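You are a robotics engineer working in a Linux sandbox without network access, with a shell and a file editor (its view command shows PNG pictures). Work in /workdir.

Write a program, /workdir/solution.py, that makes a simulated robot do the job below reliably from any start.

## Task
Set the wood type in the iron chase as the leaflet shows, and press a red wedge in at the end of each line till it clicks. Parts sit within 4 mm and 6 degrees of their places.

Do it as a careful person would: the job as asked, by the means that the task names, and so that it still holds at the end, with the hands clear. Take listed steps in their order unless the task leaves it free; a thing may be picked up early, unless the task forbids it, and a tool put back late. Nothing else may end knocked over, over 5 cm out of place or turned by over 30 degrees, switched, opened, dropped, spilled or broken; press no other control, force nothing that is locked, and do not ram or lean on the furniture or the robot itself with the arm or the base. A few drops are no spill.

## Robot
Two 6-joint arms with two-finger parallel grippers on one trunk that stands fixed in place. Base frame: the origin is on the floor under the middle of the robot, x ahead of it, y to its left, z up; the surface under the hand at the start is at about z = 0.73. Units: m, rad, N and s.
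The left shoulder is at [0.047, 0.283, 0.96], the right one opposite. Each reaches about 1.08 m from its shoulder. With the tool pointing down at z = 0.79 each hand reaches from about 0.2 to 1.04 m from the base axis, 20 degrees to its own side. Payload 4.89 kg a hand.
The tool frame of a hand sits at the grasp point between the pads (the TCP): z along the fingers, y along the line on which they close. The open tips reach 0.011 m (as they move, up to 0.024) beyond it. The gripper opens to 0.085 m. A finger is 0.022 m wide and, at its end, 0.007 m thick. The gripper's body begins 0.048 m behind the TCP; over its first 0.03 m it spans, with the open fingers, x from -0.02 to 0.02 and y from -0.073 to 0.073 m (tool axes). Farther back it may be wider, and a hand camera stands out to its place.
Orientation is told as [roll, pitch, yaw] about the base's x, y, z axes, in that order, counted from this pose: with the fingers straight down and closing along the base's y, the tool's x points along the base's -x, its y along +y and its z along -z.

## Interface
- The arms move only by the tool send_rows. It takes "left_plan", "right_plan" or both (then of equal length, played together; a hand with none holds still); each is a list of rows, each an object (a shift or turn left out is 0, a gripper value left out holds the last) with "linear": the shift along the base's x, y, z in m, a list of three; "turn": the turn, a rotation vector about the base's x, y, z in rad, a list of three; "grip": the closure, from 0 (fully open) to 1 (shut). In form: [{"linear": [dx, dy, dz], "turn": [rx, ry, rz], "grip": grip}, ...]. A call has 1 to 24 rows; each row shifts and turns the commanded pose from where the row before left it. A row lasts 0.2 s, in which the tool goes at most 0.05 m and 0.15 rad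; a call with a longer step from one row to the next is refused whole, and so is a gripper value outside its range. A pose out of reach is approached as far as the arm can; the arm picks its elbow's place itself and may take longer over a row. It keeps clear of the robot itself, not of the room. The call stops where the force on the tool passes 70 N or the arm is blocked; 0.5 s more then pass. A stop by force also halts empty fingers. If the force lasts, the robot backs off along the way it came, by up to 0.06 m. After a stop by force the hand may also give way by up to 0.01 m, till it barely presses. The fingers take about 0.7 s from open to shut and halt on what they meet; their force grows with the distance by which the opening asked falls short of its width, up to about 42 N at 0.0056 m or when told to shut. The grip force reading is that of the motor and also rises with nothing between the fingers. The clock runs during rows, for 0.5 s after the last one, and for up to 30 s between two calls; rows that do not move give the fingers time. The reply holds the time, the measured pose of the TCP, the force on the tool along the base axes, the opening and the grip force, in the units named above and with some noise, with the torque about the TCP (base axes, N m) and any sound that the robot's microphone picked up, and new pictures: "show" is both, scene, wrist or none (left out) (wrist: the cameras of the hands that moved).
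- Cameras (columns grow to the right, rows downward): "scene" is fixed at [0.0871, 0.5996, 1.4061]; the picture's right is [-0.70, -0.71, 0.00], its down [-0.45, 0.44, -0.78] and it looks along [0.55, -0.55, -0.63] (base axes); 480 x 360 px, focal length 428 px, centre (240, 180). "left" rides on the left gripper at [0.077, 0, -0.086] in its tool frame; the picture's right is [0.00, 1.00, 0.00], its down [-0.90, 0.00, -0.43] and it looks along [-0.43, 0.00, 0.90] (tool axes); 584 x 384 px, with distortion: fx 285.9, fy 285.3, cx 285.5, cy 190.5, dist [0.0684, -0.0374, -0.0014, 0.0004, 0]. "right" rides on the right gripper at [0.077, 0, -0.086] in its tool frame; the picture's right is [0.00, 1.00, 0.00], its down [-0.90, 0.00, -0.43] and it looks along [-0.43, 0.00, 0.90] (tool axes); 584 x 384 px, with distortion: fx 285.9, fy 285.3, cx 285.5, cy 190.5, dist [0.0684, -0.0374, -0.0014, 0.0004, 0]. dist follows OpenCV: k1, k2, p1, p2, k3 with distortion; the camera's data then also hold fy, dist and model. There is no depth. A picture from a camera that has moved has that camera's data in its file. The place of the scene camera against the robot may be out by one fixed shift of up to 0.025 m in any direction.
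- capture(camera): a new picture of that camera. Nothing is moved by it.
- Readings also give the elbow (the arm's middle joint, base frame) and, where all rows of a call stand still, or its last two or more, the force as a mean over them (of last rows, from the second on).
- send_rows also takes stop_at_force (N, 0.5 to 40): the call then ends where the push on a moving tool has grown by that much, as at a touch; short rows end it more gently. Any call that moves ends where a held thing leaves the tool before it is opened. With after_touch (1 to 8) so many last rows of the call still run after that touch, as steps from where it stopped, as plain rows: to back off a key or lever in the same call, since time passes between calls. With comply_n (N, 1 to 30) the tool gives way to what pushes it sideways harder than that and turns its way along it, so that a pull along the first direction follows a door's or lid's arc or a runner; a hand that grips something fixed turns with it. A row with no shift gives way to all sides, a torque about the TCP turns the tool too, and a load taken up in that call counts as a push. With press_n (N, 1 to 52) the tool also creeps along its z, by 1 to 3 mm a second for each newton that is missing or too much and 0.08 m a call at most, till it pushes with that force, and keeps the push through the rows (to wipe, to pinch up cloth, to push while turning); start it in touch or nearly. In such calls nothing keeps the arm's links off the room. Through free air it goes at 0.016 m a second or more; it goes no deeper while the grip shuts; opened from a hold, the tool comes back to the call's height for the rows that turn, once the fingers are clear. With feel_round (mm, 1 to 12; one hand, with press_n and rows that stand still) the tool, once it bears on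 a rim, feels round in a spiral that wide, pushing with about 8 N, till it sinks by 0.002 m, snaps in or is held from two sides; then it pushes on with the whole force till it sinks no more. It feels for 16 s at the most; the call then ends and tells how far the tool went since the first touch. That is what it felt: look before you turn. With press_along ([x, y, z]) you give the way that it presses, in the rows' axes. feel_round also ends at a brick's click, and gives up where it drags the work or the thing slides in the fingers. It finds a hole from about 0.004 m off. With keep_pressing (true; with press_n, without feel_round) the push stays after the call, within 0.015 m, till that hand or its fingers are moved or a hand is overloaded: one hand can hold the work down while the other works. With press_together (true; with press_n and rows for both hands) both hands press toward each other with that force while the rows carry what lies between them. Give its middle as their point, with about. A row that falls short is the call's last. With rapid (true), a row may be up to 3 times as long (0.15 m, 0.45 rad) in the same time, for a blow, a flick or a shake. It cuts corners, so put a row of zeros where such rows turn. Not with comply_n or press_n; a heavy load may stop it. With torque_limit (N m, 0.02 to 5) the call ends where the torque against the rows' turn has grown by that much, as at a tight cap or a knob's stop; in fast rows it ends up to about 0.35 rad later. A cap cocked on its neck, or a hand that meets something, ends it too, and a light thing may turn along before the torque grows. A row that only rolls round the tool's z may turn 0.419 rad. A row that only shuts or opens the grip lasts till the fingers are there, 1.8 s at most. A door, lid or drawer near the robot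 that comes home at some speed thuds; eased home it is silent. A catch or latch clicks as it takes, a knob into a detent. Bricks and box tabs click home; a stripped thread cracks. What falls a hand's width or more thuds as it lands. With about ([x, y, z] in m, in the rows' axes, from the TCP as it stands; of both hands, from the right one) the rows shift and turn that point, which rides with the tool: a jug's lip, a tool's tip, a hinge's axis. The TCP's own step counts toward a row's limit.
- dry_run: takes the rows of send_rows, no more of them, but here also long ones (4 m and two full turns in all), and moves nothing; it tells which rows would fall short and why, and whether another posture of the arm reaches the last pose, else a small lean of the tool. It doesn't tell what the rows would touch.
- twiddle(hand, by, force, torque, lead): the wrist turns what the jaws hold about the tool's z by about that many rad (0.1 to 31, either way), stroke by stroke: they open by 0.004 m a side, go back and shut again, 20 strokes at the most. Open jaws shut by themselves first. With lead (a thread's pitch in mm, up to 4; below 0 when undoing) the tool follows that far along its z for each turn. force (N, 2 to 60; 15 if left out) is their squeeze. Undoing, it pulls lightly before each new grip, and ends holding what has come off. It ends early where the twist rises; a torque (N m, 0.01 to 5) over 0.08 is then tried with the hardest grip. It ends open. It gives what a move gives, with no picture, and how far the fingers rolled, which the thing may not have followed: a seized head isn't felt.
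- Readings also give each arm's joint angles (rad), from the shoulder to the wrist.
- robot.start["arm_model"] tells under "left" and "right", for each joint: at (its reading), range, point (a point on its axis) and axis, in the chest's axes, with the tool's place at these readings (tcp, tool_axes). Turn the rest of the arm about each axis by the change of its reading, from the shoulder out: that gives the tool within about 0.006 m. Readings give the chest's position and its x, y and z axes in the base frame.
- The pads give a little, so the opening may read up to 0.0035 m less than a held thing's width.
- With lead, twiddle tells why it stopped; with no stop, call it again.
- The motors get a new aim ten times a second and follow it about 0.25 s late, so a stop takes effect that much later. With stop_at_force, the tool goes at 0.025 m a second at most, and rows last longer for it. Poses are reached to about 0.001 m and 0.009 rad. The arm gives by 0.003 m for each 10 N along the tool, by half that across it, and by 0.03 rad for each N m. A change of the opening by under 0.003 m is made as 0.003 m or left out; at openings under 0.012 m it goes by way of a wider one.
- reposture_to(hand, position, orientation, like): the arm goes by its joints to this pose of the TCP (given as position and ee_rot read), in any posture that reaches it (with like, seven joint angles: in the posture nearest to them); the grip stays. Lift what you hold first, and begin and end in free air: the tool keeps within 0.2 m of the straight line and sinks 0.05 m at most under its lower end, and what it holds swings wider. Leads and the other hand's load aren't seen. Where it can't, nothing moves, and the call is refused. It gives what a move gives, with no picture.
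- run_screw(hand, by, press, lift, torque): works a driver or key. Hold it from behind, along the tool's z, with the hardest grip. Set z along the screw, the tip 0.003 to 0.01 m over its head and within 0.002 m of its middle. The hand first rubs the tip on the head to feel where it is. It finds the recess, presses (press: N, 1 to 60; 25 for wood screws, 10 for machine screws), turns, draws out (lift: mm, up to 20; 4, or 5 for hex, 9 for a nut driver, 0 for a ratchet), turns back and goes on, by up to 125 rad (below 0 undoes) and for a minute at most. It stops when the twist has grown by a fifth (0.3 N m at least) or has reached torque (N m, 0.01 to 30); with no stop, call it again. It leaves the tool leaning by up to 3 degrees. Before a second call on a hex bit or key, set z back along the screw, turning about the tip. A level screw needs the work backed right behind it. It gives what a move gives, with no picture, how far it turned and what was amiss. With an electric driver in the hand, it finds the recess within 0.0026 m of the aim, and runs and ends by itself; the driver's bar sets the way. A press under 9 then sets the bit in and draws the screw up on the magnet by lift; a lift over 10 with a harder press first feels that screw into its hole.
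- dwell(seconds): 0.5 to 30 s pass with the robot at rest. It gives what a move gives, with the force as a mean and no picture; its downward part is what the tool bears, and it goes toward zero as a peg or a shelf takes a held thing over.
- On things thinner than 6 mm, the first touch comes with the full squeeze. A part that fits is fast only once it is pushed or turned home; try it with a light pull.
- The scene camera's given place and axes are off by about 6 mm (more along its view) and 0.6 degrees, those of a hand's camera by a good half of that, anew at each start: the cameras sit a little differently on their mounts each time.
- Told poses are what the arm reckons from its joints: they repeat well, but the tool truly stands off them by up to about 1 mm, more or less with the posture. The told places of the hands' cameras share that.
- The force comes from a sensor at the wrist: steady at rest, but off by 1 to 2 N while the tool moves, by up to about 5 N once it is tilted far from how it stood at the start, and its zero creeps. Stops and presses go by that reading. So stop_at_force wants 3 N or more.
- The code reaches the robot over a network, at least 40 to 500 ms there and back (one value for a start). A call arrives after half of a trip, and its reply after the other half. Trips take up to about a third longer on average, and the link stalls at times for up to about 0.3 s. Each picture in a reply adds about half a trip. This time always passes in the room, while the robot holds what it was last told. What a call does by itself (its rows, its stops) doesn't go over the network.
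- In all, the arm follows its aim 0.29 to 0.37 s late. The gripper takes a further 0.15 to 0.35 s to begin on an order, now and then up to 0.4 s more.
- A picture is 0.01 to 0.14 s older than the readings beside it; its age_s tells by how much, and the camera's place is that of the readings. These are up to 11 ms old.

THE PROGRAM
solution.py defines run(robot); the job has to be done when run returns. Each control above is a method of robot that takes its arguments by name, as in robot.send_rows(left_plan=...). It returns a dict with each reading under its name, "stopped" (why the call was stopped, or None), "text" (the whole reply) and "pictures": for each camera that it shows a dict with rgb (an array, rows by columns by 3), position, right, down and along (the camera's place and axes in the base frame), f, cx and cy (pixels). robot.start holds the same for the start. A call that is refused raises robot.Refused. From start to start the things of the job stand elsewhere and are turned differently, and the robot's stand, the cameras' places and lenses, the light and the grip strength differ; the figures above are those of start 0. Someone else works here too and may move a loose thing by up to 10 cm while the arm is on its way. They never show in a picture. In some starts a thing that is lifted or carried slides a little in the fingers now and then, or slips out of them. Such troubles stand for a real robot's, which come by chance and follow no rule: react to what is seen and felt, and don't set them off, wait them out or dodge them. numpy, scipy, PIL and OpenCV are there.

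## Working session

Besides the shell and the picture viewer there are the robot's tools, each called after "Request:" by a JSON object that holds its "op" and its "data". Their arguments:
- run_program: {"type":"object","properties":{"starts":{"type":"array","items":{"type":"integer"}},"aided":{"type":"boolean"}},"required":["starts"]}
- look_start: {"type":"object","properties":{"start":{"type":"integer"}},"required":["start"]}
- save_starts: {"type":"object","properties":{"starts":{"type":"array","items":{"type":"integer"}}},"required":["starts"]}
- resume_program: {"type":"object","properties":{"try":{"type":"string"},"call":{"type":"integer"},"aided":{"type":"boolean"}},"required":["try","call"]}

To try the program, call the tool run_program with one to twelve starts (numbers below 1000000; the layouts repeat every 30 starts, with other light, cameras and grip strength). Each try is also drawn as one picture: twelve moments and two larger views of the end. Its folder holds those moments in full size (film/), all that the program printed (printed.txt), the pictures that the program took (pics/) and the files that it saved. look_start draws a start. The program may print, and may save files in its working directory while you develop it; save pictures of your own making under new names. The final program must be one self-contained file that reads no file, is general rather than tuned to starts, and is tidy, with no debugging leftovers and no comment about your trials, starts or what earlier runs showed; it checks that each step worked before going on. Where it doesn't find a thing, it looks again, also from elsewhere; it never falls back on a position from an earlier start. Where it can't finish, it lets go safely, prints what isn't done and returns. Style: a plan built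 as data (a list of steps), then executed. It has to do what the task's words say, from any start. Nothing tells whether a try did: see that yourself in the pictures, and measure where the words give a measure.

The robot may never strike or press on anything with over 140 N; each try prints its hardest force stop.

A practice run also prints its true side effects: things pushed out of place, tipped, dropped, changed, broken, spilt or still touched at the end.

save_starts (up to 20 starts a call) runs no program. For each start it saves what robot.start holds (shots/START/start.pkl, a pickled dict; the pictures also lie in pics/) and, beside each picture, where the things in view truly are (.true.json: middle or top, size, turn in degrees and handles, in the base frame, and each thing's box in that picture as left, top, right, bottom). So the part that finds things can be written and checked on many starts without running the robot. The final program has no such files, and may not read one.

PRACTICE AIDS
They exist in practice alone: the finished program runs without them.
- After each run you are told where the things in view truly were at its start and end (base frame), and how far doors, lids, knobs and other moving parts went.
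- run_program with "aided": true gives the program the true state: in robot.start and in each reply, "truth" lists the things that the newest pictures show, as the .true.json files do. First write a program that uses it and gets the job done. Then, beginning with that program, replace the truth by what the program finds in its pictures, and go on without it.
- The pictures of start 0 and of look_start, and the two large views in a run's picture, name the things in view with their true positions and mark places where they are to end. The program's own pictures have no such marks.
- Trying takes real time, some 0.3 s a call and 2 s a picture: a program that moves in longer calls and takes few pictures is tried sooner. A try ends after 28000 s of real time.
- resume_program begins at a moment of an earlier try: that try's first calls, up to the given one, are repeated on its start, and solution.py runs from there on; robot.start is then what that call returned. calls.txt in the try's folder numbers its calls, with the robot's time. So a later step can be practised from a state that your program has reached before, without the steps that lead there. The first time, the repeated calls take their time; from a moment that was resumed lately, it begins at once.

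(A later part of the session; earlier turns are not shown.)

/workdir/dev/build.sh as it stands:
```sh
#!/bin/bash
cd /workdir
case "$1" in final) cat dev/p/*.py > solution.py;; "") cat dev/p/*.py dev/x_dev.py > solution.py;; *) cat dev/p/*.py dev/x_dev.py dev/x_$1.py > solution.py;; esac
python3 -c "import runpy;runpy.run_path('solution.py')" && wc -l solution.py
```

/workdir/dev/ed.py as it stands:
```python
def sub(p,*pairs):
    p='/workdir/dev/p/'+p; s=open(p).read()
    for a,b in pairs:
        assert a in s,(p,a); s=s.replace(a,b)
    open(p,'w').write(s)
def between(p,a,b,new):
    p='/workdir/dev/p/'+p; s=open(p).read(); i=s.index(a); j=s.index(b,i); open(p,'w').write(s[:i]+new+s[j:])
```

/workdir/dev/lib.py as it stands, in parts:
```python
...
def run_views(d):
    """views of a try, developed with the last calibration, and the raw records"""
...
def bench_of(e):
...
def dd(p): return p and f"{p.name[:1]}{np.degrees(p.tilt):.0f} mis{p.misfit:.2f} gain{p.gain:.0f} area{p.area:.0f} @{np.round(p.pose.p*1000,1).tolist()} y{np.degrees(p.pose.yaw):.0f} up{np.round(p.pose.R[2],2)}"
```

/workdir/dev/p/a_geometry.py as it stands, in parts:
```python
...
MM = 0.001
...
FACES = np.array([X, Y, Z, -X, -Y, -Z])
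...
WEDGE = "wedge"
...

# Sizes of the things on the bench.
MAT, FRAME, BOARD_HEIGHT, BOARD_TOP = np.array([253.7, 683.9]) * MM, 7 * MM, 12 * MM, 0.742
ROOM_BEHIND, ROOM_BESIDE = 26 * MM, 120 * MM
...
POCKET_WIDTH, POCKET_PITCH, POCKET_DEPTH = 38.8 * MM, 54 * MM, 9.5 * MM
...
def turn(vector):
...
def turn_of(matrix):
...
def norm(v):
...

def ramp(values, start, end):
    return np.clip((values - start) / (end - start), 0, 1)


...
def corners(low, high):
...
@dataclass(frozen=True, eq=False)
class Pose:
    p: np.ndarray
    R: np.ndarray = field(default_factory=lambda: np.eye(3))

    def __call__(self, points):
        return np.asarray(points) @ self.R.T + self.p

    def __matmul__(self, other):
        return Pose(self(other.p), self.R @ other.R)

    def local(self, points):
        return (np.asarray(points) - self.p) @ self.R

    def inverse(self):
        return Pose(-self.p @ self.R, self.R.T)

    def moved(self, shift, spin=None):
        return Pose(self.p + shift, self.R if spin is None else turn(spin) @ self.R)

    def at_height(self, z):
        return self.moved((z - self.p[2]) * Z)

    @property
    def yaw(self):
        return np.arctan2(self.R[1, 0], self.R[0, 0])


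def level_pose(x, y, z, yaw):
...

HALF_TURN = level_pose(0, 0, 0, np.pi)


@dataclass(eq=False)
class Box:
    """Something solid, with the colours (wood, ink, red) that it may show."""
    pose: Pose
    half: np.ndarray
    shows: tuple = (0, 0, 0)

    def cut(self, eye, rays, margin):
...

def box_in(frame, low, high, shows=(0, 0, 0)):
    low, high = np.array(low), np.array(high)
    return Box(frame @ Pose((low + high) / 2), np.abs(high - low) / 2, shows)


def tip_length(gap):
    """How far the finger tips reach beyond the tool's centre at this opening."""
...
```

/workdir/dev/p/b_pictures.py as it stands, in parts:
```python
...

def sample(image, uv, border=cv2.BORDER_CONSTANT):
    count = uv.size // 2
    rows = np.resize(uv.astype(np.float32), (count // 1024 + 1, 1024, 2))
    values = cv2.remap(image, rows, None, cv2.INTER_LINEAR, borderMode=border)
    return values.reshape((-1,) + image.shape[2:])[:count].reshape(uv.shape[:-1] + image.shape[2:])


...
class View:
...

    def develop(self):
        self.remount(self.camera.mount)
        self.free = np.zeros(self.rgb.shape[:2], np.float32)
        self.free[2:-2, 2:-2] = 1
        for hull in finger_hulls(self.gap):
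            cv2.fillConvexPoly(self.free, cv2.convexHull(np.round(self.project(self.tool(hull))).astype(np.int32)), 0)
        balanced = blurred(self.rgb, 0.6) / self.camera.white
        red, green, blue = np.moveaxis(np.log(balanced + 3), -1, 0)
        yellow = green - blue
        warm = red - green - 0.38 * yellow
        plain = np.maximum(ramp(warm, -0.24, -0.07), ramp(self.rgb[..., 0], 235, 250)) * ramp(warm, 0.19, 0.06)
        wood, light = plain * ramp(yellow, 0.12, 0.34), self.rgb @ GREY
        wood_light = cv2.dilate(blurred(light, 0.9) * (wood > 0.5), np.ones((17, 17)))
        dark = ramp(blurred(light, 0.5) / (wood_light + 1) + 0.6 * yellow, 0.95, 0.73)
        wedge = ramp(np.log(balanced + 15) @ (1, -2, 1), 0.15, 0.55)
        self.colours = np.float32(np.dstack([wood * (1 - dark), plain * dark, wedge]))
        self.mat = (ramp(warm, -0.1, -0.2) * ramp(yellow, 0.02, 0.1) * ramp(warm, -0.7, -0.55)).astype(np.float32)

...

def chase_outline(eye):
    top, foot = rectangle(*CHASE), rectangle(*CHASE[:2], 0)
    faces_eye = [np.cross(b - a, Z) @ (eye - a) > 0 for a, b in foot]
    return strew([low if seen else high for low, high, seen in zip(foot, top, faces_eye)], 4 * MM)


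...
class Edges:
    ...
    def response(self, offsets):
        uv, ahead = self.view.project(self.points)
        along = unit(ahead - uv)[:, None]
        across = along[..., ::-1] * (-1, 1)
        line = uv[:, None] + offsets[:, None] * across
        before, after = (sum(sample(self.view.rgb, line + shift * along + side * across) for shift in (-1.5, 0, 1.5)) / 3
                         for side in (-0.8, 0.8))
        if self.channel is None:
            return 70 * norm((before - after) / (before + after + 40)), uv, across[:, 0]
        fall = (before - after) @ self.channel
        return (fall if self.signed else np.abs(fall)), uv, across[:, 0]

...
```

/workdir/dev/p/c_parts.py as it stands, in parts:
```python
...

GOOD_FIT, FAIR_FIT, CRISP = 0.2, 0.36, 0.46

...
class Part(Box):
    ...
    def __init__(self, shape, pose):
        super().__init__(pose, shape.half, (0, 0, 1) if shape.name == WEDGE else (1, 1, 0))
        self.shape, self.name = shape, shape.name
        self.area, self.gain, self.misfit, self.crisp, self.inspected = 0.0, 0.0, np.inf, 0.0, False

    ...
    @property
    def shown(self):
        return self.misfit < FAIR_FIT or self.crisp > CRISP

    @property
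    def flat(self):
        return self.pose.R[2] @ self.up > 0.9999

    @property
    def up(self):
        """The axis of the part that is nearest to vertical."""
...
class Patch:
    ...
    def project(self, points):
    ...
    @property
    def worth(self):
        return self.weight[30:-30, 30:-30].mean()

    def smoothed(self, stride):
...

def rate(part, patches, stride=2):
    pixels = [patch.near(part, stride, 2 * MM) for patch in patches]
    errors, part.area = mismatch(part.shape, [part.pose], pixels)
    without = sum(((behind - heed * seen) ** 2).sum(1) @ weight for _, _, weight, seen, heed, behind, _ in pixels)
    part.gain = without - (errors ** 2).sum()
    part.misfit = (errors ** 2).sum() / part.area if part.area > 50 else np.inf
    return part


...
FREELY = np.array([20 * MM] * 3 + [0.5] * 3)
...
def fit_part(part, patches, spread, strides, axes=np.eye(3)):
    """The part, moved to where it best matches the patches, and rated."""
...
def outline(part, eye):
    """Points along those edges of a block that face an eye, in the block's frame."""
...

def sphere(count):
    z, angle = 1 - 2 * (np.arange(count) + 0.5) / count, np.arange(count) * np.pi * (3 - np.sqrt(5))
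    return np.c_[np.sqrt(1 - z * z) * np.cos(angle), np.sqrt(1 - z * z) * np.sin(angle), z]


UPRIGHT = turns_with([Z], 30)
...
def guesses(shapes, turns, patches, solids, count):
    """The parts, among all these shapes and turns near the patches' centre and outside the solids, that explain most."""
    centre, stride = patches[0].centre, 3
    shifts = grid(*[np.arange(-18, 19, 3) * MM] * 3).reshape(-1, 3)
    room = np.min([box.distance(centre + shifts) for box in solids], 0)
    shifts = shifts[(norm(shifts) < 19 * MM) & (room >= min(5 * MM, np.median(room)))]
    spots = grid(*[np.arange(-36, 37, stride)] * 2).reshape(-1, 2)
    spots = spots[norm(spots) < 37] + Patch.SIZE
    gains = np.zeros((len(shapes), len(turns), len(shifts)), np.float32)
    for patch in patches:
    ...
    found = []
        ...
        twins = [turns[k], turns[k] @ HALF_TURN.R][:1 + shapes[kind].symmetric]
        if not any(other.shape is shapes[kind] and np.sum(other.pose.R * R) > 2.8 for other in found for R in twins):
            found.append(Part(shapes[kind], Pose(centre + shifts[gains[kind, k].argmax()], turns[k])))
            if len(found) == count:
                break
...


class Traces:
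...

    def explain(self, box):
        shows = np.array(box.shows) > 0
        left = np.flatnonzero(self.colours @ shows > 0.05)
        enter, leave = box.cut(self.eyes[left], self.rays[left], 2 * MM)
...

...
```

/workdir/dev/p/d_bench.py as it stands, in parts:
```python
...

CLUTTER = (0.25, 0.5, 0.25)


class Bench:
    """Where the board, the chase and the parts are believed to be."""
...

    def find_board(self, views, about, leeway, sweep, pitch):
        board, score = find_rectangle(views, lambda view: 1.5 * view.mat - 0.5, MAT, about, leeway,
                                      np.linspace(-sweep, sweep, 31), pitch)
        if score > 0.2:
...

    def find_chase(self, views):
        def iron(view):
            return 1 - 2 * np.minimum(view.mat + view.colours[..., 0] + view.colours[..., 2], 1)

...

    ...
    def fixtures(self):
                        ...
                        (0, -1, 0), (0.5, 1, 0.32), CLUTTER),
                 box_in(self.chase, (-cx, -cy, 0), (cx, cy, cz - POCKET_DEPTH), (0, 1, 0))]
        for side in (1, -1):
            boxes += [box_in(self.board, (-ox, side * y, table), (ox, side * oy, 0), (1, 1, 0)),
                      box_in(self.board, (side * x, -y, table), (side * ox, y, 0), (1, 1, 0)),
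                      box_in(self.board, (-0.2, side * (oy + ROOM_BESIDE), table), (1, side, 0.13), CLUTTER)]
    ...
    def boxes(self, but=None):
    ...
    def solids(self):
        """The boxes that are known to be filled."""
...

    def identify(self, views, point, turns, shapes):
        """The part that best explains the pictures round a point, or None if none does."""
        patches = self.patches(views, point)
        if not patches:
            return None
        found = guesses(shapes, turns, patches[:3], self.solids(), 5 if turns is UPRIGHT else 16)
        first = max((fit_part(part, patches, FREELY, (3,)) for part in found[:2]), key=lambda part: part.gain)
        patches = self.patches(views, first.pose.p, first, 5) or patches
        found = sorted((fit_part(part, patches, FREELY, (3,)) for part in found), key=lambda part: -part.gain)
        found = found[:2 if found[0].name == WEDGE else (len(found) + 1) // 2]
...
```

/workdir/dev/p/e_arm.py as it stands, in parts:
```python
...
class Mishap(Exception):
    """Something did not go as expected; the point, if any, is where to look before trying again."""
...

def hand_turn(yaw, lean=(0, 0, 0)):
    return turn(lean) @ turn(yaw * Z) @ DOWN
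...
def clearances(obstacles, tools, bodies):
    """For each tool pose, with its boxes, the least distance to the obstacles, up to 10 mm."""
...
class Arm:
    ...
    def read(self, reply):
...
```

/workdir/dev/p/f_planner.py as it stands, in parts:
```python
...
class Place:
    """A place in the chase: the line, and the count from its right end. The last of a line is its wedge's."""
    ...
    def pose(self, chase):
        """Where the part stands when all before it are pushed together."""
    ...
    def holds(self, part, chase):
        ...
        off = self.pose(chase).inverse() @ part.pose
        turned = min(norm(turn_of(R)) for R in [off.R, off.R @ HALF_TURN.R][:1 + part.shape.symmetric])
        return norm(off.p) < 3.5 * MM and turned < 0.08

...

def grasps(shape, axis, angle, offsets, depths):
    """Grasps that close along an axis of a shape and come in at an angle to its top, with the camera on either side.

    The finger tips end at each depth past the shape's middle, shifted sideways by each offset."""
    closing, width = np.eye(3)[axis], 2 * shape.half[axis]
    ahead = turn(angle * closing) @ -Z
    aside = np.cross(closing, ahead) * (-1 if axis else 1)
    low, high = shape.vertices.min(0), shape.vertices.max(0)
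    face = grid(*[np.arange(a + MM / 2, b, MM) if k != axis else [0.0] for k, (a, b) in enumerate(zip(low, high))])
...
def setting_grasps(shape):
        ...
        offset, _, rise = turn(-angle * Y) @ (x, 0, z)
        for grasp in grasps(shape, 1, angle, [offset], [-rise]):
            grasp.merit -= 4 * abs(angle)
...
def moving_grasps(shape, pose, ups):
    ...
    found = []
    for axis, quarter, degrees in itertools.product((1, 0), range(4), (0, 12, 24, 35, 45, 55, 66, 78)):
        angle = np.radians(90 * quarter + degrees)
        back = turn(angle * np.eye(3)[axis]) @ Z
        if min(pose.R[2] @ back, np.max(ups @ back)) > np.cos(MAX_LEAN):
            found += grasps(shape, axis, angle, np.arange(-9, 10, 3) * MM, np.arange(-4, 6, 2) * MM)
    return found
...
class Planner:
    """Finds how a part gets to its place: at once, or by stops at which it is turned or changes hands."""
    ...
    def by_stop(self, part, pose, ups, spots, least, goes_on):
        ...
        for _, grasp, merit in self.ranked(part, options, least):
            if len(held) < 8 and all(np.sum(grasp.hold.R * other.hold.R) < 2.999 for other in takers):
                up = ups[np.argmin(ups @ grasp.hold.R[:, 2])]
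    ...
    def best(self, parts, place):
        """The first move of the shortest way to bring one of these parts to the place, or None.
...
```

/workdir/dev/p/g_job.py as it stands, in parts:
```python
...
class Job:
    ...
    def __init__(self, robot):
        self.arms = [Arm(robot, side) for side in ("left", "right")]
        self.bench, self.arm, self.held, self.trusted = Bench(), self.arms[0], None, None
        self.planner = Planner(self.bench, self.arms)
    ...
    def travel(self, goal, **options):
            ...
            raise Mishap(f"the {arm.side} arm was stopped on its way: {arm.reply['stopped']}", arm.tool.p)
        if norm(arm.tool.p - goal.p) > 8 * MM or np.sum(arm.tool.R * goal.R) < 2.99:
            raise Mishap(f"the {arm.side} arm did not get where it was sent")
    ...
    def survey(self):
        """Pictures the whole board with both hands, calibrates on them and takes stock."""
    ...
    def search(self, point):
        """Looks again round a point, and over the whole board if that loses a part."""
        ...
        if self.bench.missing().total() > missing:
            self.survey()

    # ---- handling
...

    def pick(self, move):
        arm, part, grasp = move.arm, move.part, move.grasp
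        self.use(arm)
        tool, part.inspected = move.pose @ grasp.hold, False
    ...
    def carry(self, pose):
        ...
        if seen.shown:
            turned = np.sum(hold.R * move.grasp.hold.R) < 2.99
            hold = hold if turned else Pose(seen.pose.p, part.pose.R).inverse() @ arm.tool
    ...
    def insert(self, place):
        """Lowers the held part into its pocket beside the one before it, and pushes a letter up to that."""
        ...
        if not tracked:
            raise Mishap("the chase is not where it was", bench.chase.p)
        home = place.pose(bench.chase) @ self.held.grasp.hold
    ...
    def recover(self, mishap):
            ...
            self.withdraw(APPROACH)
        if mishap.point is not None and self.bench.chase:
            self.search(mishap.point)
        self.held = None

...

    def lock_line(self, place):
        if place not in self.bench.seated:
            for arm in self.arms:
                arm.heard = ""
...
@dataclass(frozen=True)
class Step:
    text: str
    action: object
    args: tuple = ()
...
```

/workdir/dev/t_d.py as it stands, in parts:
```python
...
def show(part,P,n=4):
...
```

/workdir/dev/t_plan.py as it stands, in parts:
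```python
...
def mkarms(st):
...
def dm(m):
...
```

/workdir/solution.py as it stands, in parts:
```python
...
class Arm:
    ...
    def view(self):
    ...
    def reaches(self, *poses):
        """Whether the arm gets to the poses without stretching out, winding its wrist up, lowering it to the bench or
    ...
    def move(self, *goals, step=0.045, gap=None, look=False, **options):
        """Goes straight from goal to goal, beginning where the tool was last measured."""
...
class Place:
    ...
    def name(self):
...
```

```bash
cd /workdir/dev; cat > /tmp/e.py <<'E'
import sys; sys.path.insert(0,'/workdir/dev')
from ed import *
sub('d_bench.py',('''        patches = self.patches(views, point)
        if not patches:
            return None
        found = guesses(shapes, turns, patches[:3], self.solids(), 5 if turns is UPRIGHT else 16)
        first = max((fit_part(part, patches, FREELY, (3,)) for part in found[:2]), key=lambda part: part.gain)
        patches = self.patches(views, first.pose.p, first, 5) or patches
''','''        passes, count = (1, 5) if turns is UPRIGHT else (3, 16)
        for _ in range(passes):
            patches = self.patches(views, point)
            if not patches:
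                return None
            found = guesses(shapes, turns, patches[:3], self.solids(), count)
            first = max((fit_part(part, patches, FREELY, (3,)) for part in found[:2]), key=lambda part: part.gain)
            drift, point = norm(first.pose.p - point), first.pose.p
            if drift < 14 * MM:
                break
        patches = self.patches(views, point, first, 5) or patches
'''))
sub('f_planner.py',('''    """Grasps that close along an axis of a shape and come in at an angle to its top, with the camera on either side.

    The finger tips end at each depth past the shape's middle, shifted sideways by each offset."""
    closing, width = np.eye(3)[axis], 2 * shape.half[axis]
    ahead = turn(angle * closing) @ -Z
    aside = np.cross(closing, ahead) * (-1 if axis else 1)
''','''    """Grasps that close along an axis of a shape and come in along a direction, with the camera on either side.

    The finger tips end at each depth past the shape's middle, shifted sideways by each offset."""
    closing, width = np.eye(3)[axis], 2 * shape.half[axis]
    aside = np.cross(ahead, closing)
'''),('def grasps(shape, axis, angle, offsets, depths):','def grasps(shape, axis, ahead, offsets, depths):'),
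('grasps(shape, 1, angle, [offset], [-rise])','grasps(shape, 1, turn(angle * Y) @ -Z, [offset], [-rise])'),
('''itertools.product((1, 0), range(4), (0, 12, 24, 35, 45, 55, 66, 78)):
        angle = np.radians(90 * quarter + degrees)
        back = turn(angle * np.eye(3)[axis]) @ Z
''','''itertools.product((1, 0, 2), range(4), (0, 12, 24, 35, 45, 55, 66, 78)):
        back = turn(np.radians(90 * quarter + degrees) * FACES[axis]) @ FACES[axis + 1]
'''),('grasps(shape, axis, angle, np.arange(-9','grasps(shape, axis, -back, np.arange(-9'))
E
python3 /tmp/e.py; cat > t_l.py <<'E'
from lib import *
from t_plan import mkarms,dm
V,E=run_views('017_start22'); b=bench_of(E[66]); pl=Planner(b,mkarms(22)); part=[p for p in b.loose if p.name=='I'][0]; place=Place(1,2)
print(dd(part),b.chase.local(part.pose.p))
for i in range(5):
    t=time.time(); m=pl.best([part],place); print(dm(m) if m else None,m and (m.grasp.width,m.grasp.opening,(m.pose@m.grasp.hold).p[2]-tip_length(m.grasp.width),clearances(b.boxes(but=part),[m.pose@m.grasp.hold],[m.grasp.boxes])),time.time()-t)
    if not m or m.stop is None: break
    part.pose=m.stop
E
python3 t_l.py
```

```text
I90 misinf gain0 area0 @[743.4, 183.1, 754.8] y-44 up[ 1. -0. -0.] [0.   0.01 0.01]
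lx lean0->0 up[1 0 0] (np.float64(0.023), np.float64(0.033), np.float64(0.75675207219507), array([-0.])) 1.5183613300323486
ly lean35->55 up[0 0 1] (np.float64(0.038), np.float64(0.048), np.float64(0.7460626221656308), array([0.])) 0.090972900390625
ly lean0 (np.float64(0.038), np.float64(0.048), np.float64(0.75255207219507), array([0.01])) 0.03499579429626465
```

```bash
cd /workdir/dev; (python3 t_j.py 016_start11 016_start12 016_start14 016_start17 > /tmp/j2.txt 2>&1 &) ; python3 t_j.py 017_start19 017_start22 017_start23 017_start25 > /tmp/j1.txt 2>&1; diff <(grep -- '->' /tmp/j0.txt) <(grep -- '->' /tmp/j1.txt); sleep 5; grep -v first /tmp/j2.txt; python3 t_plan.py 0 1 3 5 8 9 10 12 13 16 17 24 28
```

```text
4,5c4,5
<     -> ['N1 mis0.11 gain2237 area4028 @[726.5, 97.9, 783.3] y-90 up[-0.01  0.    1.  ] c0.00']
<     -> ['S69 mis0.15 gain2050 area3167 @[697.6, 189.0, 767.7] y96 up[-0.87 -0.35  0.35] c0.59']
---
>     -> ['N1 mis0.11 gain2177 area3896 @[726.4, 97.9, 783.3] y-90 up[-0.01 -0.    1.  ] c0.00']
>     -> ['S70 mis0.14 gain2054 area3174 @[697.6, 189.0, 767.6] y95 up[-0.87 -0.35  0.35] c0.59']
15,16c15,16
<     -> ['B0 mis0.10 gain426 area2905 @[664.0, 0.9, 783.0] y-91 up[ 0. -0.  1.] c0.00']
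<     -> []
---
>     -> ['B0 mis0.19 gain1830 area3361 @[663.9, 0.8, 783.0] y-91 up[-0. -0.  1.] c0.00']
>     -> ['K36 mis0.07 gain799 area3691 @[676.3, -36.3, 783.3] y-90 up[-0.01  0.59  0.81] c0.66']
016_start11  417.9 #128 FORCED DROP the I of COINS [54.5 40.4 51.7] {'I': 1} 2s 
    -> ['I0 mis0.14 gain1717 area2208 @[798.5, 164.9, 782.2] y90 up[-0.  0.  1.] c0.00']
016_start11  507.6 #159 FORCED DROP the N of COINS [  7.6 -52.   51.7] {'N': 1} 2s 
    -> ['N0 mis0.20 gain1382 area2777 @[753.2, 74.5, 782.2] y125 up[ 0. -0.  1.] c0.00']
016_start11  631.9 #202 FORCED DROP the B of BOOKS [70.1 -1.8 51.7] {'B': 1} 3s 
    -> ['B0 mis0.17 gain1005 area1706 @[814.8, 123.8, 782.2] y-88 up[-0. -0.  1.] c0.00']
016_start11  709.3 #230 FORCED DROP the O of BOOKS [-37.  -29.2  51.7] {'O': 1} 15s 
    -> ['O65 mis0.06 gain1636 area3369 @[687.3, 91.9, 769.7] y-95 up[0.   0.91 0.42] c0.62']
016_start12  385.6 #114 FORCED DROP the O of COINS [ 18.3 -38.7  51.7] {'O': 1} 7s 
    -> ['O50 mis0.07 gain1975 area3716 @[696.8, 195.2, 770.9] y43 up[-0.69 -0.33  0.65] c0.62']
016_start12 1008.8 #288 FORCED DROP the I of COINS [  5.5 -50.5  51.7] {'I': 1} 2s 
    -> ['I0 mis0.13 gain1376 area1856 @[700.2, 175.1, 782.9] y-96 up[0. 0. 1.] c0.00']
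016_start12 1200.7 #360 MISHAP the left arm was stopped on its way: stop {'I': 1} 2s 
    -> ['I0 mis0.19 gain1607 area2149 @[664.4, 87.5, 753.7] y-10 up[0. 0. 1.] c0.00', 'w30 mis0.00 gain67 area79 @[665.9, -137.9, 746.7] y162 up[ 0.08 -0.49  0.87] c0.00']
016_start12 1265.9 #376 FORCED DROP the I of COINS [-20.8 -37.4  51.7] {'I': 1} 4s 
    -> ['I90 mis0.22 gain1130 area1730 @[639.3, 201.2, 755.4] y-135 up[-1.  0.  0.] c0.62']
016_start14  298.0 #89 FORCED DROP the D of CARDS [ 36.1 -49.3  51.7] {'D': 1} 12s 
    -> ['D158 mis0.12 gain3081 area3829 @[688.0, 186.5, 766.3] y94 up[ 0.02 -0.38 -0.93] c0.79']
016_start17  326.0 #97 FORCED DROP the S of CARDS [ 69.2 -12.2  51.7] {'S': 1} 13s 
    -> ['S49 mis0.08 gain1046 area2947 @[774.1, 173.1, 779.9] y96 up[-0.    0.75  0.66] c0.71']
016_start17  612.5 #179 FORCED DROP the O of COINS [ 29.9 -81.2  51.7] {'O': 1} 8s 
    -> ['O180 mis0.10 gain2892 area3037 @[733.1, 45.7, 753.4] y-82 up[ 0.  0. -1.] c0.89']
016_start17  875.0 #265 FORCED DROP the B of BOOKS [  8.2 -10.4  51.7] {'B': 1} 2s 
    -> ['B1 mis0.13 gain1723 area2858 @[701.3, 165.6, 783.4] y-73 up[-0.    0.01  1.  ] c0.00']
016_start17 1179.9 #365 MISHAP the right arm was stopped on its way: sto {'S': 1} 2s 
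    -> ['S0 mis0.19 gain1425 area1887 @[760.6, -72.9, 753.4] y165 up[-0. -0.  1.] c0.00']
016_start17 1248.9 #388 FORCED DROP the wedge of CARDS [69.5 40.4 50.2] {'wedge': 1} 4s 
    -> ['w180 mis0.03 gain1765 area1949 @[801.9, 168.4, 751.9] y-8 up[ 0. -0. -1.] c0.00']
016_start17 1346.8 #422 FORCED DROP the wedge of COINS [62.  61.  50.2] {'wedge': 1} 4s 
    -> ['w0 mis0.04 gain733 area2516 @[751.5, 241.0, 778.1] y92 up[-0.  0.  1.] c0.00']
0 2s
   I: 0deg ly lean9 c1.8 0.0s
   N: 23deg ry lean19 c7.1 0.1s
   S: 30deg ry lean30 c4.8 0.1s
   O: 0deg ly lean16 c2.4 0.1s
   wedge: 0deg lx lean0->0 up[0 0 1] c9.3 0.4s ; 0deg ly lean0 c10.0 0.0s
1 2s
   A: 21deg lx lean9->12 up[0 0 1] c6.8 0.3s ; 0deg ly lean0 c10.0 0.1s
   R: 0deg ly lean0 c1.4 0.0s
   N: 32deg rx lean30->24 up[0 0 1] c4.9 0.3s ; 0deg ry lean0 c9.9 0.1s
   O: 0deg ry lean0 c1.9 0.1s
   S: 0deg ly lean16 c1.5 0.1s
   wedge: 90deg ly lean45->45 up[0 0 1] c4.1 0.1s ; 0deg ly lean0 c10.0 0.0s
   wedge: 180deg rx lean45->45 up[0 1 0] c4.4 0.5s ; 90deg rx lean45->45 up[0 0 1] c10.0 0.1s ; 0deg ry lean0 c10.0 0.0s
3 2s
   C: 0deg ry lean16 c2.1 0.1s
   N: 36deg rx lean13->24 up[0 0 1] c9.3 0.3s ; 0deg ry lean0 c10.0 0.1s
   wedge: 0deg ly lean16 c1.3 0.0s
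5 1s
   N: 27deg ry lean27 c5.0 0.1s
8 3s
   C: 0deg rx lean12->12 up[0 0 1] c7.3 0.4s ; 0deg ry lean9 c10.0 0.0s
   N: 0deg rx lean12->12 up[0 0 1] c7.3 0.4s ; 0deg ly lean0 c10.0 0.0s
   O: 0deg ry lean24->24 up[0 0 1] c7.0 0.4s ; 0deg ly lean0 c10.0 0.1s
   wedge: 0deg ry lean0->0 up[0 0 1] c8.0 0.4s ; 0deg ly lean0 c10.0 0.0s
9 4s
   C: 0deg rx lean24->24 up[0 0 1] c5.6 0.4s ; 0deg ly lean0 c10.0 0.0s
   I: 0deg lx lean0->0 up[0 0 1] c9.5 0.3s ; 0deg ly lean0 c10.0 0.0s
   N: 0deg ry lean0->0 up[0 0 1] c9.5 0.4s ; 0deg ly lean0 c10.0 0.0s
   O: 0deg lx lean12->12 up[0 0 1] c7.3 0.4s ; 0deg ly lean0 c10.0 0.0s
   S: 0deg ly lean24->24 up[0 0 1] c5.2 0.4s ; 0deg ly lean0 c10.0 0.0s
   wedge: 180deg rx lean45->45 up[ 0 -1  0] c5.1 0.7s ; 90deg lx lean45->45 up[0 0 1] c10.0 0.1s ; 0deg ly lean0 c10.0 0.0s
10 2s
   D: 0deg ly lean0 c1.6 0.0s
   S: 46deg rx lean36->35 up[0 0 1] c5.3 0.4s ; 0deg ry lean0 c10.0 0.1s
   S: 90deg ly lean45->45 up[0 0 1] c4.1 0.1s ; 0deg ry lean0 c10.0 0.1s
   wedge: 90deg ly lean0->0 up[1 0 0] c4.0 0.5s ; 90deg ly lean45->45 up[0 0 1] c4.1 0.1s ; 0deg ly lean0 c10.0 0.0s
12 2s
   A: 18deg ly lean18 c9.3 0.1s
   D: 0deg ly lean16 c2.0 0.0s
   S: 0deg ly lean9 c1.5 0.0s
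   S: 36deg rx lean12->24 up[0 0 1] c9.5 0.3s ; 0deg ry lean0 c10.0 0.1s
   wedge: 34deg rx lean16->24 up[0 0 1] c6.0 0.3s ; 0deg ly lean0 c10.0 0.0s
13 3s
   I: 90deg ly lean0->0 up[1 0 0] c5.0 0.5s ; 90deg ly lean35->55 up[0 0 1] c2.3 0.1s ; 0deg ly lean0 c10.0 0.0s
   N: 90deg rx lean0->0 up[1 0 0] c8.0 0.6s ; 90deg ry lean45->45 up[0 0 1] c8.2 0.1s ; 0deg ry lean0 c4.3 0.1s
   S: 8deg ry lean8 c8.6 0.1s
   wedge: 90deg ry lean0->0 up[-1  0  0] c7.0 0.6s ; 90deg ry lean45->45 up[0 0 1] c4.1 0.1s ; 0deg ry lean0 c10.0 0.0s
16 3s
   S: 6deg ly lean15 c2.7 0.1s
   C: 90deg ry lean0->0 up[1 0 0] c4.0 0.7s ; 90deg ry lean45->45 up[0 0 1] c4.6 0.1s ; 0deg ry lean0 c10.0 0.1s
   I: 90deg ly lean0->0 up[1 0 0] c3.7 0.4s ; 90deg ly lean35->55 up[0 0 1] c2.3 0.1s ; 0deg ly lean0 c10.0 0.0s
   wedge: 90deg ry lean35->55 up[0 0 1] c4.3 0.1s ; 0deg ry lean0 c10.0 0.0s
17 2s
   A: 0deg lx lean12->12 up[0 0 1] c4.5 0.4s ; 0deg ly lean0 c10.0 0.1s
   I: 22deg lx lean11->12 up[0 0 1] c8.8 0.3s ; 0deg ly lean0 c10.0 0.0s
24 1s
   S: NONE
   wedge: 90deg ry lean45->45 up[0 0 1] c4.1 0.1s ; 0deg ry lean0 c10.0 0.1s
28 3s
   A: 28deg ly lean24 c4.8 0.1s
   S: 0deg lx lean0->0 up[0 0 1] c9.5 0.4s ; 0deg ly lean0 c10.0 0.1s
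   wedge: 90deg ly lean0->0 up[-1  0  0] c7.0 0.8s ; 90deg ly lean45->45 up[0 0 1] c4.1 0.1s ; 0deg ly lean0 c10.0 0.1s
```

```bash
cd /workdir/dev; cat > /tmp/e.py <<'E'
import sys; sys.path.insert(0,'/workdir/dev')
from ed import *
sub('e_arm.py',('''def hand_turn(''','''class Lost(Mishap):
    """A mishap after which the whole bench has to be surveyed anew."""


def hand_turn('''))
sub('g_job.py',('''raise Mishap("the chase is not where it was", bench.chase.p)''','''raise Lost("the chase is not where it was")'''),
('''        if mishap.point is not None and self.bench.chase:
            self.search(mishap.point)
''','''        if isinstance(mishap, Lost):
            self.survey()
        elif mishap.point is not None and self.bench.chase:
            self.search(mishap.point)
'''),
('''                self.survey()
                raise Mishap(f"there is no {place.name} that a hand can take")''','''                raise Lost(f"there is no {place.name} that a hand can take")'''))
E
python3 /tmp/e.py; cd ..; dev/build.sh final; awk 'length>120{print FILENAME":"FNR": "length": "$0}' dev/p/*.py; python3 -m pyflakes solution.py; python3 - <<'E'
import ast,re,collections
s=open('/workdir/solution.py').read(); t=ast.parse(s)
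uses=collections.Counter()
for n in ast.walk(t):
    if isinstance(n,ast.Name) and isinstance(n.ctx,ast.Load): uses[n.id]+=1
    if isinstance(n,ast.Attribute) and isinstance(n.ctx,ast.Load): uses[n.attr]+=1
for n in ast.walk(t):
    if isinstance(n,(ast.FunctionDef,ast.ClassDef)) and not uses[n.name] and not n.name.startswith('__'): print('def',n.name)
    if isinstance(n,ast.Name) and isinstance(n.ctx,ast.Store) and not uses[n.id]: print('name',n.id,n.lineno)
    if isinstance(n,ast.Attribute) and isinstance(n.ctx,ast.Store) and not uses[n.attr]: print('attr',n.attr,n.lineno)
    if isinstance(n,ast.FunctionDef):
        loc=collections.Counter(x.id for x in ast.walk(n) if isinstance(x,ast.Name) and isinstance(x.ctx,ast.Load))
        for a in n.args.args:
            if not loc[a.arg] and a.arg!='self': print('arg',n.name,a.arg)
        for x in ast.walk(n):
            if isinstance(x,ast.Name) and isinstance(x.ctx,ast.Store) and not loc[x.id] and x.id!='_': print('local',n.name,x.id)
E
```

```text
1793 solution.py
dev/p/b_pictures.py:162: 121:         before, after = (sum(sample(self.view.rgb, line + shift * along + side * across) for shift in (-1.5, 0, 1.5)) / 3
dev/p/c_parts.py:27: 123:             self.vertices = np.r_[corners((-x, -y, cut_z - z), (x, y, z)), corners((cut_x - x, -y, -z), (x - cut_x, y, 0))]
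dev/p/c_parts.py:253: 122:     """A part fitted anew near its pose: by its colours or, where glare spoils them or no letter shows, by its outline."""
dev/p/c_parts.py:277: 121:     """The parts, among all these shapes and turns near the patches' centre and outside the solids, that explain most."""
dev/p/d_bench.py:113: 122:         walls = [cx, *[(1 - line) * POCKET_PITCH + side * POCKET_WIDTH / 2 for line in range(3) for side in (1, -1)], -cx]
dev/p/d_bench.py:114: 122:         boxes += [box_in(self.chase, (a, -cy, 0), (b, cy, cz), (b == -cx, 1, 0)) for a, b in zip(walls[::2], walls[1::2])]
dev/p/f_planner.py:114: 123:         if any(arm is who and norm(tool.p - bad.p) < 8 * MM and np.sum(tool.R * bad.R) > 2.98 for who, bad in self.failed):
dev/p/g_job.py:73: 121:             if arm.reaches(pose) and pose.p[2] > BOARD_TOP + 0.055 and clearances(obstacles, [pose], [body])[0] > 8 * MM:
dev/p/g_job.py:147: 121:         """Checks in the picture from over a part that it and what is round it are as believed, and corrects its pose."""
def run
name _ 1773
name _ 380
name _ 626
name _ 654
name _ 929
name _ 1010
name _ 1686
name _ 1777
name _ 226
name _ 779
name _ 1238
name _ 1327
name _ 1653
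name _ 1653
name _ 627
name _ 657
name _ 1157
name _ 583
name _ 583
name _ 583
name _ 965
name _ 965
name _ 1033
name _ 1275
name _ 1276
name _ 1276
name _ 372
name _ 1504
python3.13: No module named pyflakes
```

```bash
cd /workdir/dev; cat > /tmp/e.py <<'E'
import sys; sys.path.insert(0,'/workdir/dev')
from ed import *
sub('a_geometry.py',('''def ramp(values''','''def angle_between(R, other):
    """The angle of the turn that takes one orientation to another."""
    return np.arccos(np.clip((np.sum(R * other) - 1) / 2, -1, 1))


def ramp(values'''),
('''@dataclass(eq=False)
class Box:
    """Something solid, with the colours (wood, ink, red) that it may show."""
    pose: Pose
    half: np.ndarray
    shows: tuple = (0, 0, 0)
''','''# How far a thing may show the colours of wood, of ink and of the wedges.
PLAIN, WOODEN, IRON, RED, CLUTTER = (0, 0, 0), (1, 1, 0), (0, 1, 0), (0, 0, 1), (0.25, 0.5, 0.25)


@dataclass(eq=False)
class Box:
    """Something solid, with the colours that it may show."""
    pose: Pose
    half: np.ndarray
    shows: tuple = PLAIN
'''),('def box_in(frame, low, high, shows=(0, 0, 0)):','def box_in(frame, low, high, shows=PLAIN):'),
('''HALF_TURN = level_pose(0, 0, 0, np.pi)


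#''','''HALF_TURN = level_pose(0, 0, 0, np.pi)

#'''),
('''class Pose:
    p:''','''class Pose:
    """A place and an orientation. Calling it takes points from its own frame to the outer one."""
    p:'''),
('''# Sizes of the things on the bench.
''','''# Sizes of the things on the bench. The height of the board's top is a first guess that the calibration refines.
'''))
sub('b_pictures.py',('''        uv, ahead = self.view.project(self.points)
        along''','''        """How much of an edge there is at each offset across each point, with the points' pixels and normals."""
        uv, ahead = self.view.project(self.points)
        along'''),
('''        before, after = (sum(sample(self.view.rgb, line + shift * along + side * across) for shift in (-1.5, 0, 1.5)) / 3
                         for side in (-0.8, 0.8))
''','''        before, after = (np.mean([sample(self.view.rgb, line + shift * along + side * across)
                                  for shift in (-1.5, 0, 1.5)], 0) for side in (-0.8, 0.8))
'''),
('''    def develop(self):
''','''    def develop(self):
        """Masks the fingers and sorts the colours, by what is known of the camera so far."""
'''),
('''def chase_outline(eye):
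''','''def chase_outline(eye):
    """The chase's outline against the mat: the foot of the sides that face the eye and the top of the others."""
'''),
('''def sample(image, uv, border=cv2.BORDER_CONSTANT):
''','''def sample(image, uv, border=cv2.BORDER_CONSTANT):
    """The image's values at any array of pixel positions."""
'''))
sub('c_parts.py',('''            self.vertices = np.r_[corners((-x, -y, cut_z - z), (x, y, z)), corners((cut_x - x, -y, -z), (x - cut_x, y, 0))]
''','''            self.vertices = np.r_[corners((-x, -y, cut_z - z), (x, y, z)),
                                  corners((cut_x - x, -y, -z), (x - cut_x, y, 0))]
'''),
('"""A part fitted anew near its pose: by its colours or, where glare spoils them or no letter shows, by its outline."""','"""A part fitted anew near its pose: by its colours or, in glare or with its letter hidden, by its outline."""'),
('''"""The parts, among all these shapes and turns near the patches' centre and outside the solids, that explain most."""''','''"""The parts that explain most, of all these shapes and turns near the patches' centre and outside the solids."""'''),
('(0, 0, 1) if shape.name == WEDGE else (1, 1, 0)','RED if shape.name == WEDGE else WOODEN'),
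('''        if not any(other.shape is shapes[kind] and np.sum(other.pose.R * R) > 2.8 for other in found for R in twins):
''','''        if all(angle_between(other.pose.R, R) > 0.45 for other in found if other.shape is shapes[kind] for R in twins):
'''),
('''GOOD_FIT, FAIR_FIT, CRISP''','''# Limits for a part's misfit and for how crisp its outline has to be.
GOOD_FIT, FAIR_FIT, CRISP'''),
('''def rate(part, patches, stride=2):
''','''def rate(part, patches, stride=2):
    """Notes on a part how well it matches the patches."""
'''),
('''def sphere(count):
''','''def sphere(count):
    """So many directions, evenly spread."""
'''),
('''    def explain(self, box):
''','''    def explain(self, box):
        """Strikes off the colours that a known thing accounts for."""
'''),
('''    def shown(self):
''','''    def shown(self):
        """Whether the pictures bear it out."""
'''),
('''    def flat(self):
''','''    def flat(self):
        """Whether one of its faces is level."""
'''),
('''    def worth(self):
''','''    def worth(self):
        """How near and unhidden the middle of the patch is."""
'''))
sub('d_bench.py',('''CLUTTER = (0.25, 0.5, 0.25)


''',''),
('''        walls = [cx, *[(1 - line) * POCKET_PITCH + side * POCKET_WIDTH / 2 for line in range(3) for side in (1, -1)], -cx]
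        boxes += [box_in(self.chase, (a, -cy, 0), (b, cy, cz), (b == -cx, 1, 0)) for a, b in zip(walls[::2], walls[1::2])]
        return boxes + [box_in(self.chase, (a, side * length / 2, 0), (b, side * cy, cz), (0, 1, 0))
''','''        rims = [(1 - line) * POCKET_PITCH + side * POCKET_WIDTH / 2 for line in range(3) for side in (1, -1)]
        walls, looks = [cx, *rims, -cx], (IRON, IRON, IRON, WOODEN)  # The near bar bears a brass plate.
        boxes += [box_in(self.chase, (a, -cy, 0), (b, cy, cz), shows)
                  for a, b, shows in zip(walls[::2], walls[1::2], looks)]
        return boxes + [box_in(self.chase, (a, side * length / 2, 0), (b, side * cy, cz), IRON)
'''),('POCKET_DEPTH), (0, 1, 0))','POCKET_DEPTH), IRON)'),(', 0), (1, 1, 0)),\n',', 0), WOODEN),\n'),
('''    def find_board(self, views, about, leeway, sweep, pitch):
''','''    def find_board(self, views, about, leeway, sweep, pitch):
        """Looks for the green mat within a distance and an angle of a pose; tells whether it is there."""
'''),
('''    def find_chase(self, views):
''','''    def find_chase(self, views):
        """Looks for the chase all over the middle of the board."""
'''),
('''    def identify(self, views, point, turns, shapes):
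        """The part that best explains the pictures round a point, or None if none does."""''','''    def identify(self, views, point, turns, shapes):
        """The part that best explains the pictures round a point, or None. The search follows where its fits drift."""'''))
sub('f_planner.py',('''        if any(arm is who and norm(tool.p - bad.p) < 8 * MM and np.sum(tool.R * bad.R) > 2.98 for who, bad in self.failed):
            return False
''','''        """Whether an arm can come to a tool pose and leave it again, and has not already failed there."""
        if any(arm is who and norm(tool.p - bad.p) < 8 * MM and angle_between(tool.R, bad.R) < 0.14
               for who, bad in self.failed):
            return False
'''),
('all(np.sum(grasp.hold.R * other.hold.R) < 2.999 for other in takers)','all(angle_between(grasp.hold.R, other.hold.R) > 0.03 for other in takers)'),
('''        turned = min(norm(turn_of(R)) for R in [off.R, off.R @ HALF_TURN.R][:1 + part.shape.symmetric])
''','''        turned = min(angle_between(off.R, R) for R in [np.eye(3), HALF_TURN.R][:1 + part.shape.symmetric])
'''))
sub('g_job.py',('''            if arm.reaches(pose) and pose.p[2] > BOARD_TOP + 0.055 and clearances(obstacles, [pose], [body])[0] > 8 * MM:
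''','''            if (arm.reaches(pose) and pose.p[2] > BOARD_TOP + 0.055
                    and clearances(obstacles, [pose], [body])[0] > 8 * MM):
'''),
('"""Checks in the picture from over a part that it and what is round it are as believed, and corrects its pose."""','"""Checks from over a part that it and its surroundings are as believed, and corrects its pose."""'),
('np.sum(arm.tool.R * goal.R) < 2.99','angle_between(arm.tool.R, goal.R) > 0.1'),
('np.sum(hold.R * move.grasp.hold.R) < 2.99','angle_between(hold.R, move.grasp.hold.R) > 0.1'),
('''    def pick(self, move):
''','''    def pick(self, move):
        """Takes a part up. A doubt about it counts only once if the close look that follows finds it unmoved."""
'''),
('self.trusted','self.doubted'),
('''            doubted, self.doubted = self.doubted, part.pose.p
            if doubted is None or norm(doubted - part.pose.p) > 3 * MM or part not in self.bench.loose:''','''            earlier, self.doubted = self.doubted, part.pose.p
            if earlier is None or norm(earlier - part.pose.p) > 3 * MM or part not in self.bench.loose:'''),
('''    def lock_line(self, place):
''','''    def lock_line(self, place):
        """Stands a wedge in the gap at the end of a line and presses it home."""
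'''),
('''class Step:
    text''','''class Step:
    """One step of the plan: what it is for, the method of Job that does it, and how often it may be tried."""
    text'''))
E
python3 /tmp/e.py; cd ..; dev/build.sh final; awk 'length>120{print FILENAME":"FNR": "length": "$0}' dev/p/*.py; grep -n '2\.9[0-9]\|(1, 1, 0)\|(0, 1, 0)' solution.py; sed -n '/the bench$/,/class Bench/p' solution.py | cat -A | tail -5 | cut -c1-60
```

```text
1821 solution.py
136:PLAIN, WOODEN, IRON, RED, CLUTTER = (0, 0, 0), (1, 1, 0), (0, 1, 0), (0, 0, 1), (0.25, 0.5, 0.25)
1155:        inward = unit((self.base - pose.p) * (1, 1, 0))
1161:        R = hand_turn(yaw, lean * np.cross(unit((point - self.base) * (1, 1, 0)), Z))
1350:        ground, takers, held = [box_in(Pose(np.zeros(3)), (-1, -1, -1), (1, 1, 0))], {}, []
# ----------------------------------------------------------
$
class Bench:$
```

```bash
cd /workdir; python3 - <<'E'
import glob,re
for f in sorted(glob.glob('dev/p/*.py')):
    s=open(f).read()
    s=re.sub(r'\n*(# -{20,} [^\n]*)\n+(?=(class|def|@) ?)',r'\n\n\n\1\n\n\n',s)
    s=re.sub(r'\n*(# -{20,} [^\n]*)',r'\n\n\n\1',s)
    if s.startswith('\n\n\n'): s=s[1:]
    open(f,'w').write(s.rstrip('\n')+'\n')
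E
dev/build.sh final; grep -n -B3 -A3 '^# -----' solution.py | cut -c1-110; dev/build.sh; cd dev; python3 t_g.py 017_start19 017_start22 | cut -c1-250
```

```text
1827 solution.py
56-DOWN = np.diag([-1.0, 1.0, -1.0])
57-
58-
59:# ---------------------------------------------------------------------------------------------------- geom
60-
61-
62-def turn(vector):
--
191-                     (23.9, 23.9, 22.8, 21.7, 20.7, 17.4, 14.5, 10.8)) * MM
192-
193-
194:# ---------------------------------------------------------------------------------------------------- pic
195-
196-# Colour channels in which edges are looked for. The last one falls from iron, wood or brass to the green 
197-GREY, GREEN, BLUE, NOT_MAT = np.float32([(0.3, 0.59, 0.11), (-1, 1, 0), (0, 0, 1), (0.6, -1, 0.4)])
--
425-        view.develop()
426-
427-
428:# ---------------------------------------------------------------------------------------------------- par
429-
430-# Limits for a part's misfit and for how crisp its outline has to be.
431-GOOD_FIT, FAIR_FIT, CRISP = 0.2, 0.36, 0.46
--
775-        return self.points[np.unravel_index(heat.argmax(), heat.shape)] if heat.max() > 0.45 else None
776-
777-
778:# ---------------------------------------------------------------------------------------------------- the
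779-
780-
781-class Bench:
--
1058-        self.strays += [point for _, point in sorted(covered, key=lambda item: -item[0])[:3]]
1059-
1060-
1061:# ---------------------------------------------------------------------------------------------------- th
1062-
1063-
1064-class Mishap(Exception):
--
1194-        return float(np.clip(1 - gap / FULL_GAP, 0, 1))
1195-
1196-
1197:# ---------------------------------------------------------------------------------------------------- pl
1198-
1199-APPROACH, LIFT, MAX_LEAN = 45 * MM, 35 * MM, np.radians(58)
1200-TIPS_ABOVE_FOOT = POCKET_DEPTH + 1.5 * MM
--
1401-        return None
1402-
1403-
1404:# ---------------------------------------------------------------------------------------------------- th
1405-
1406-# Points that the left arm looks at, in the board's frame, and its heading; the right arm's are their mir
1407-SURVEYS = [[(-0.09, 0.35, 0), (0.09, 0.35, 0), (0.11, 0.28, 1.5), (0.09, 0.17, 0), (-0.09, 0.17, 0), (-0.
1902 solution.py
017_start19 19 4 {} 22+6s S0(R0) e67.6 m0.12 c0.00 | w0:0.03 | w0:0.05 | w41:0.01 | S28(S26) e1.4 m0.16 c0.65
017_start22 19 5 {} 23+5s O0(O0) e1.7 m0.06 c0.00 | w0:0.02 | w0:0.05 | w180:0.03
```

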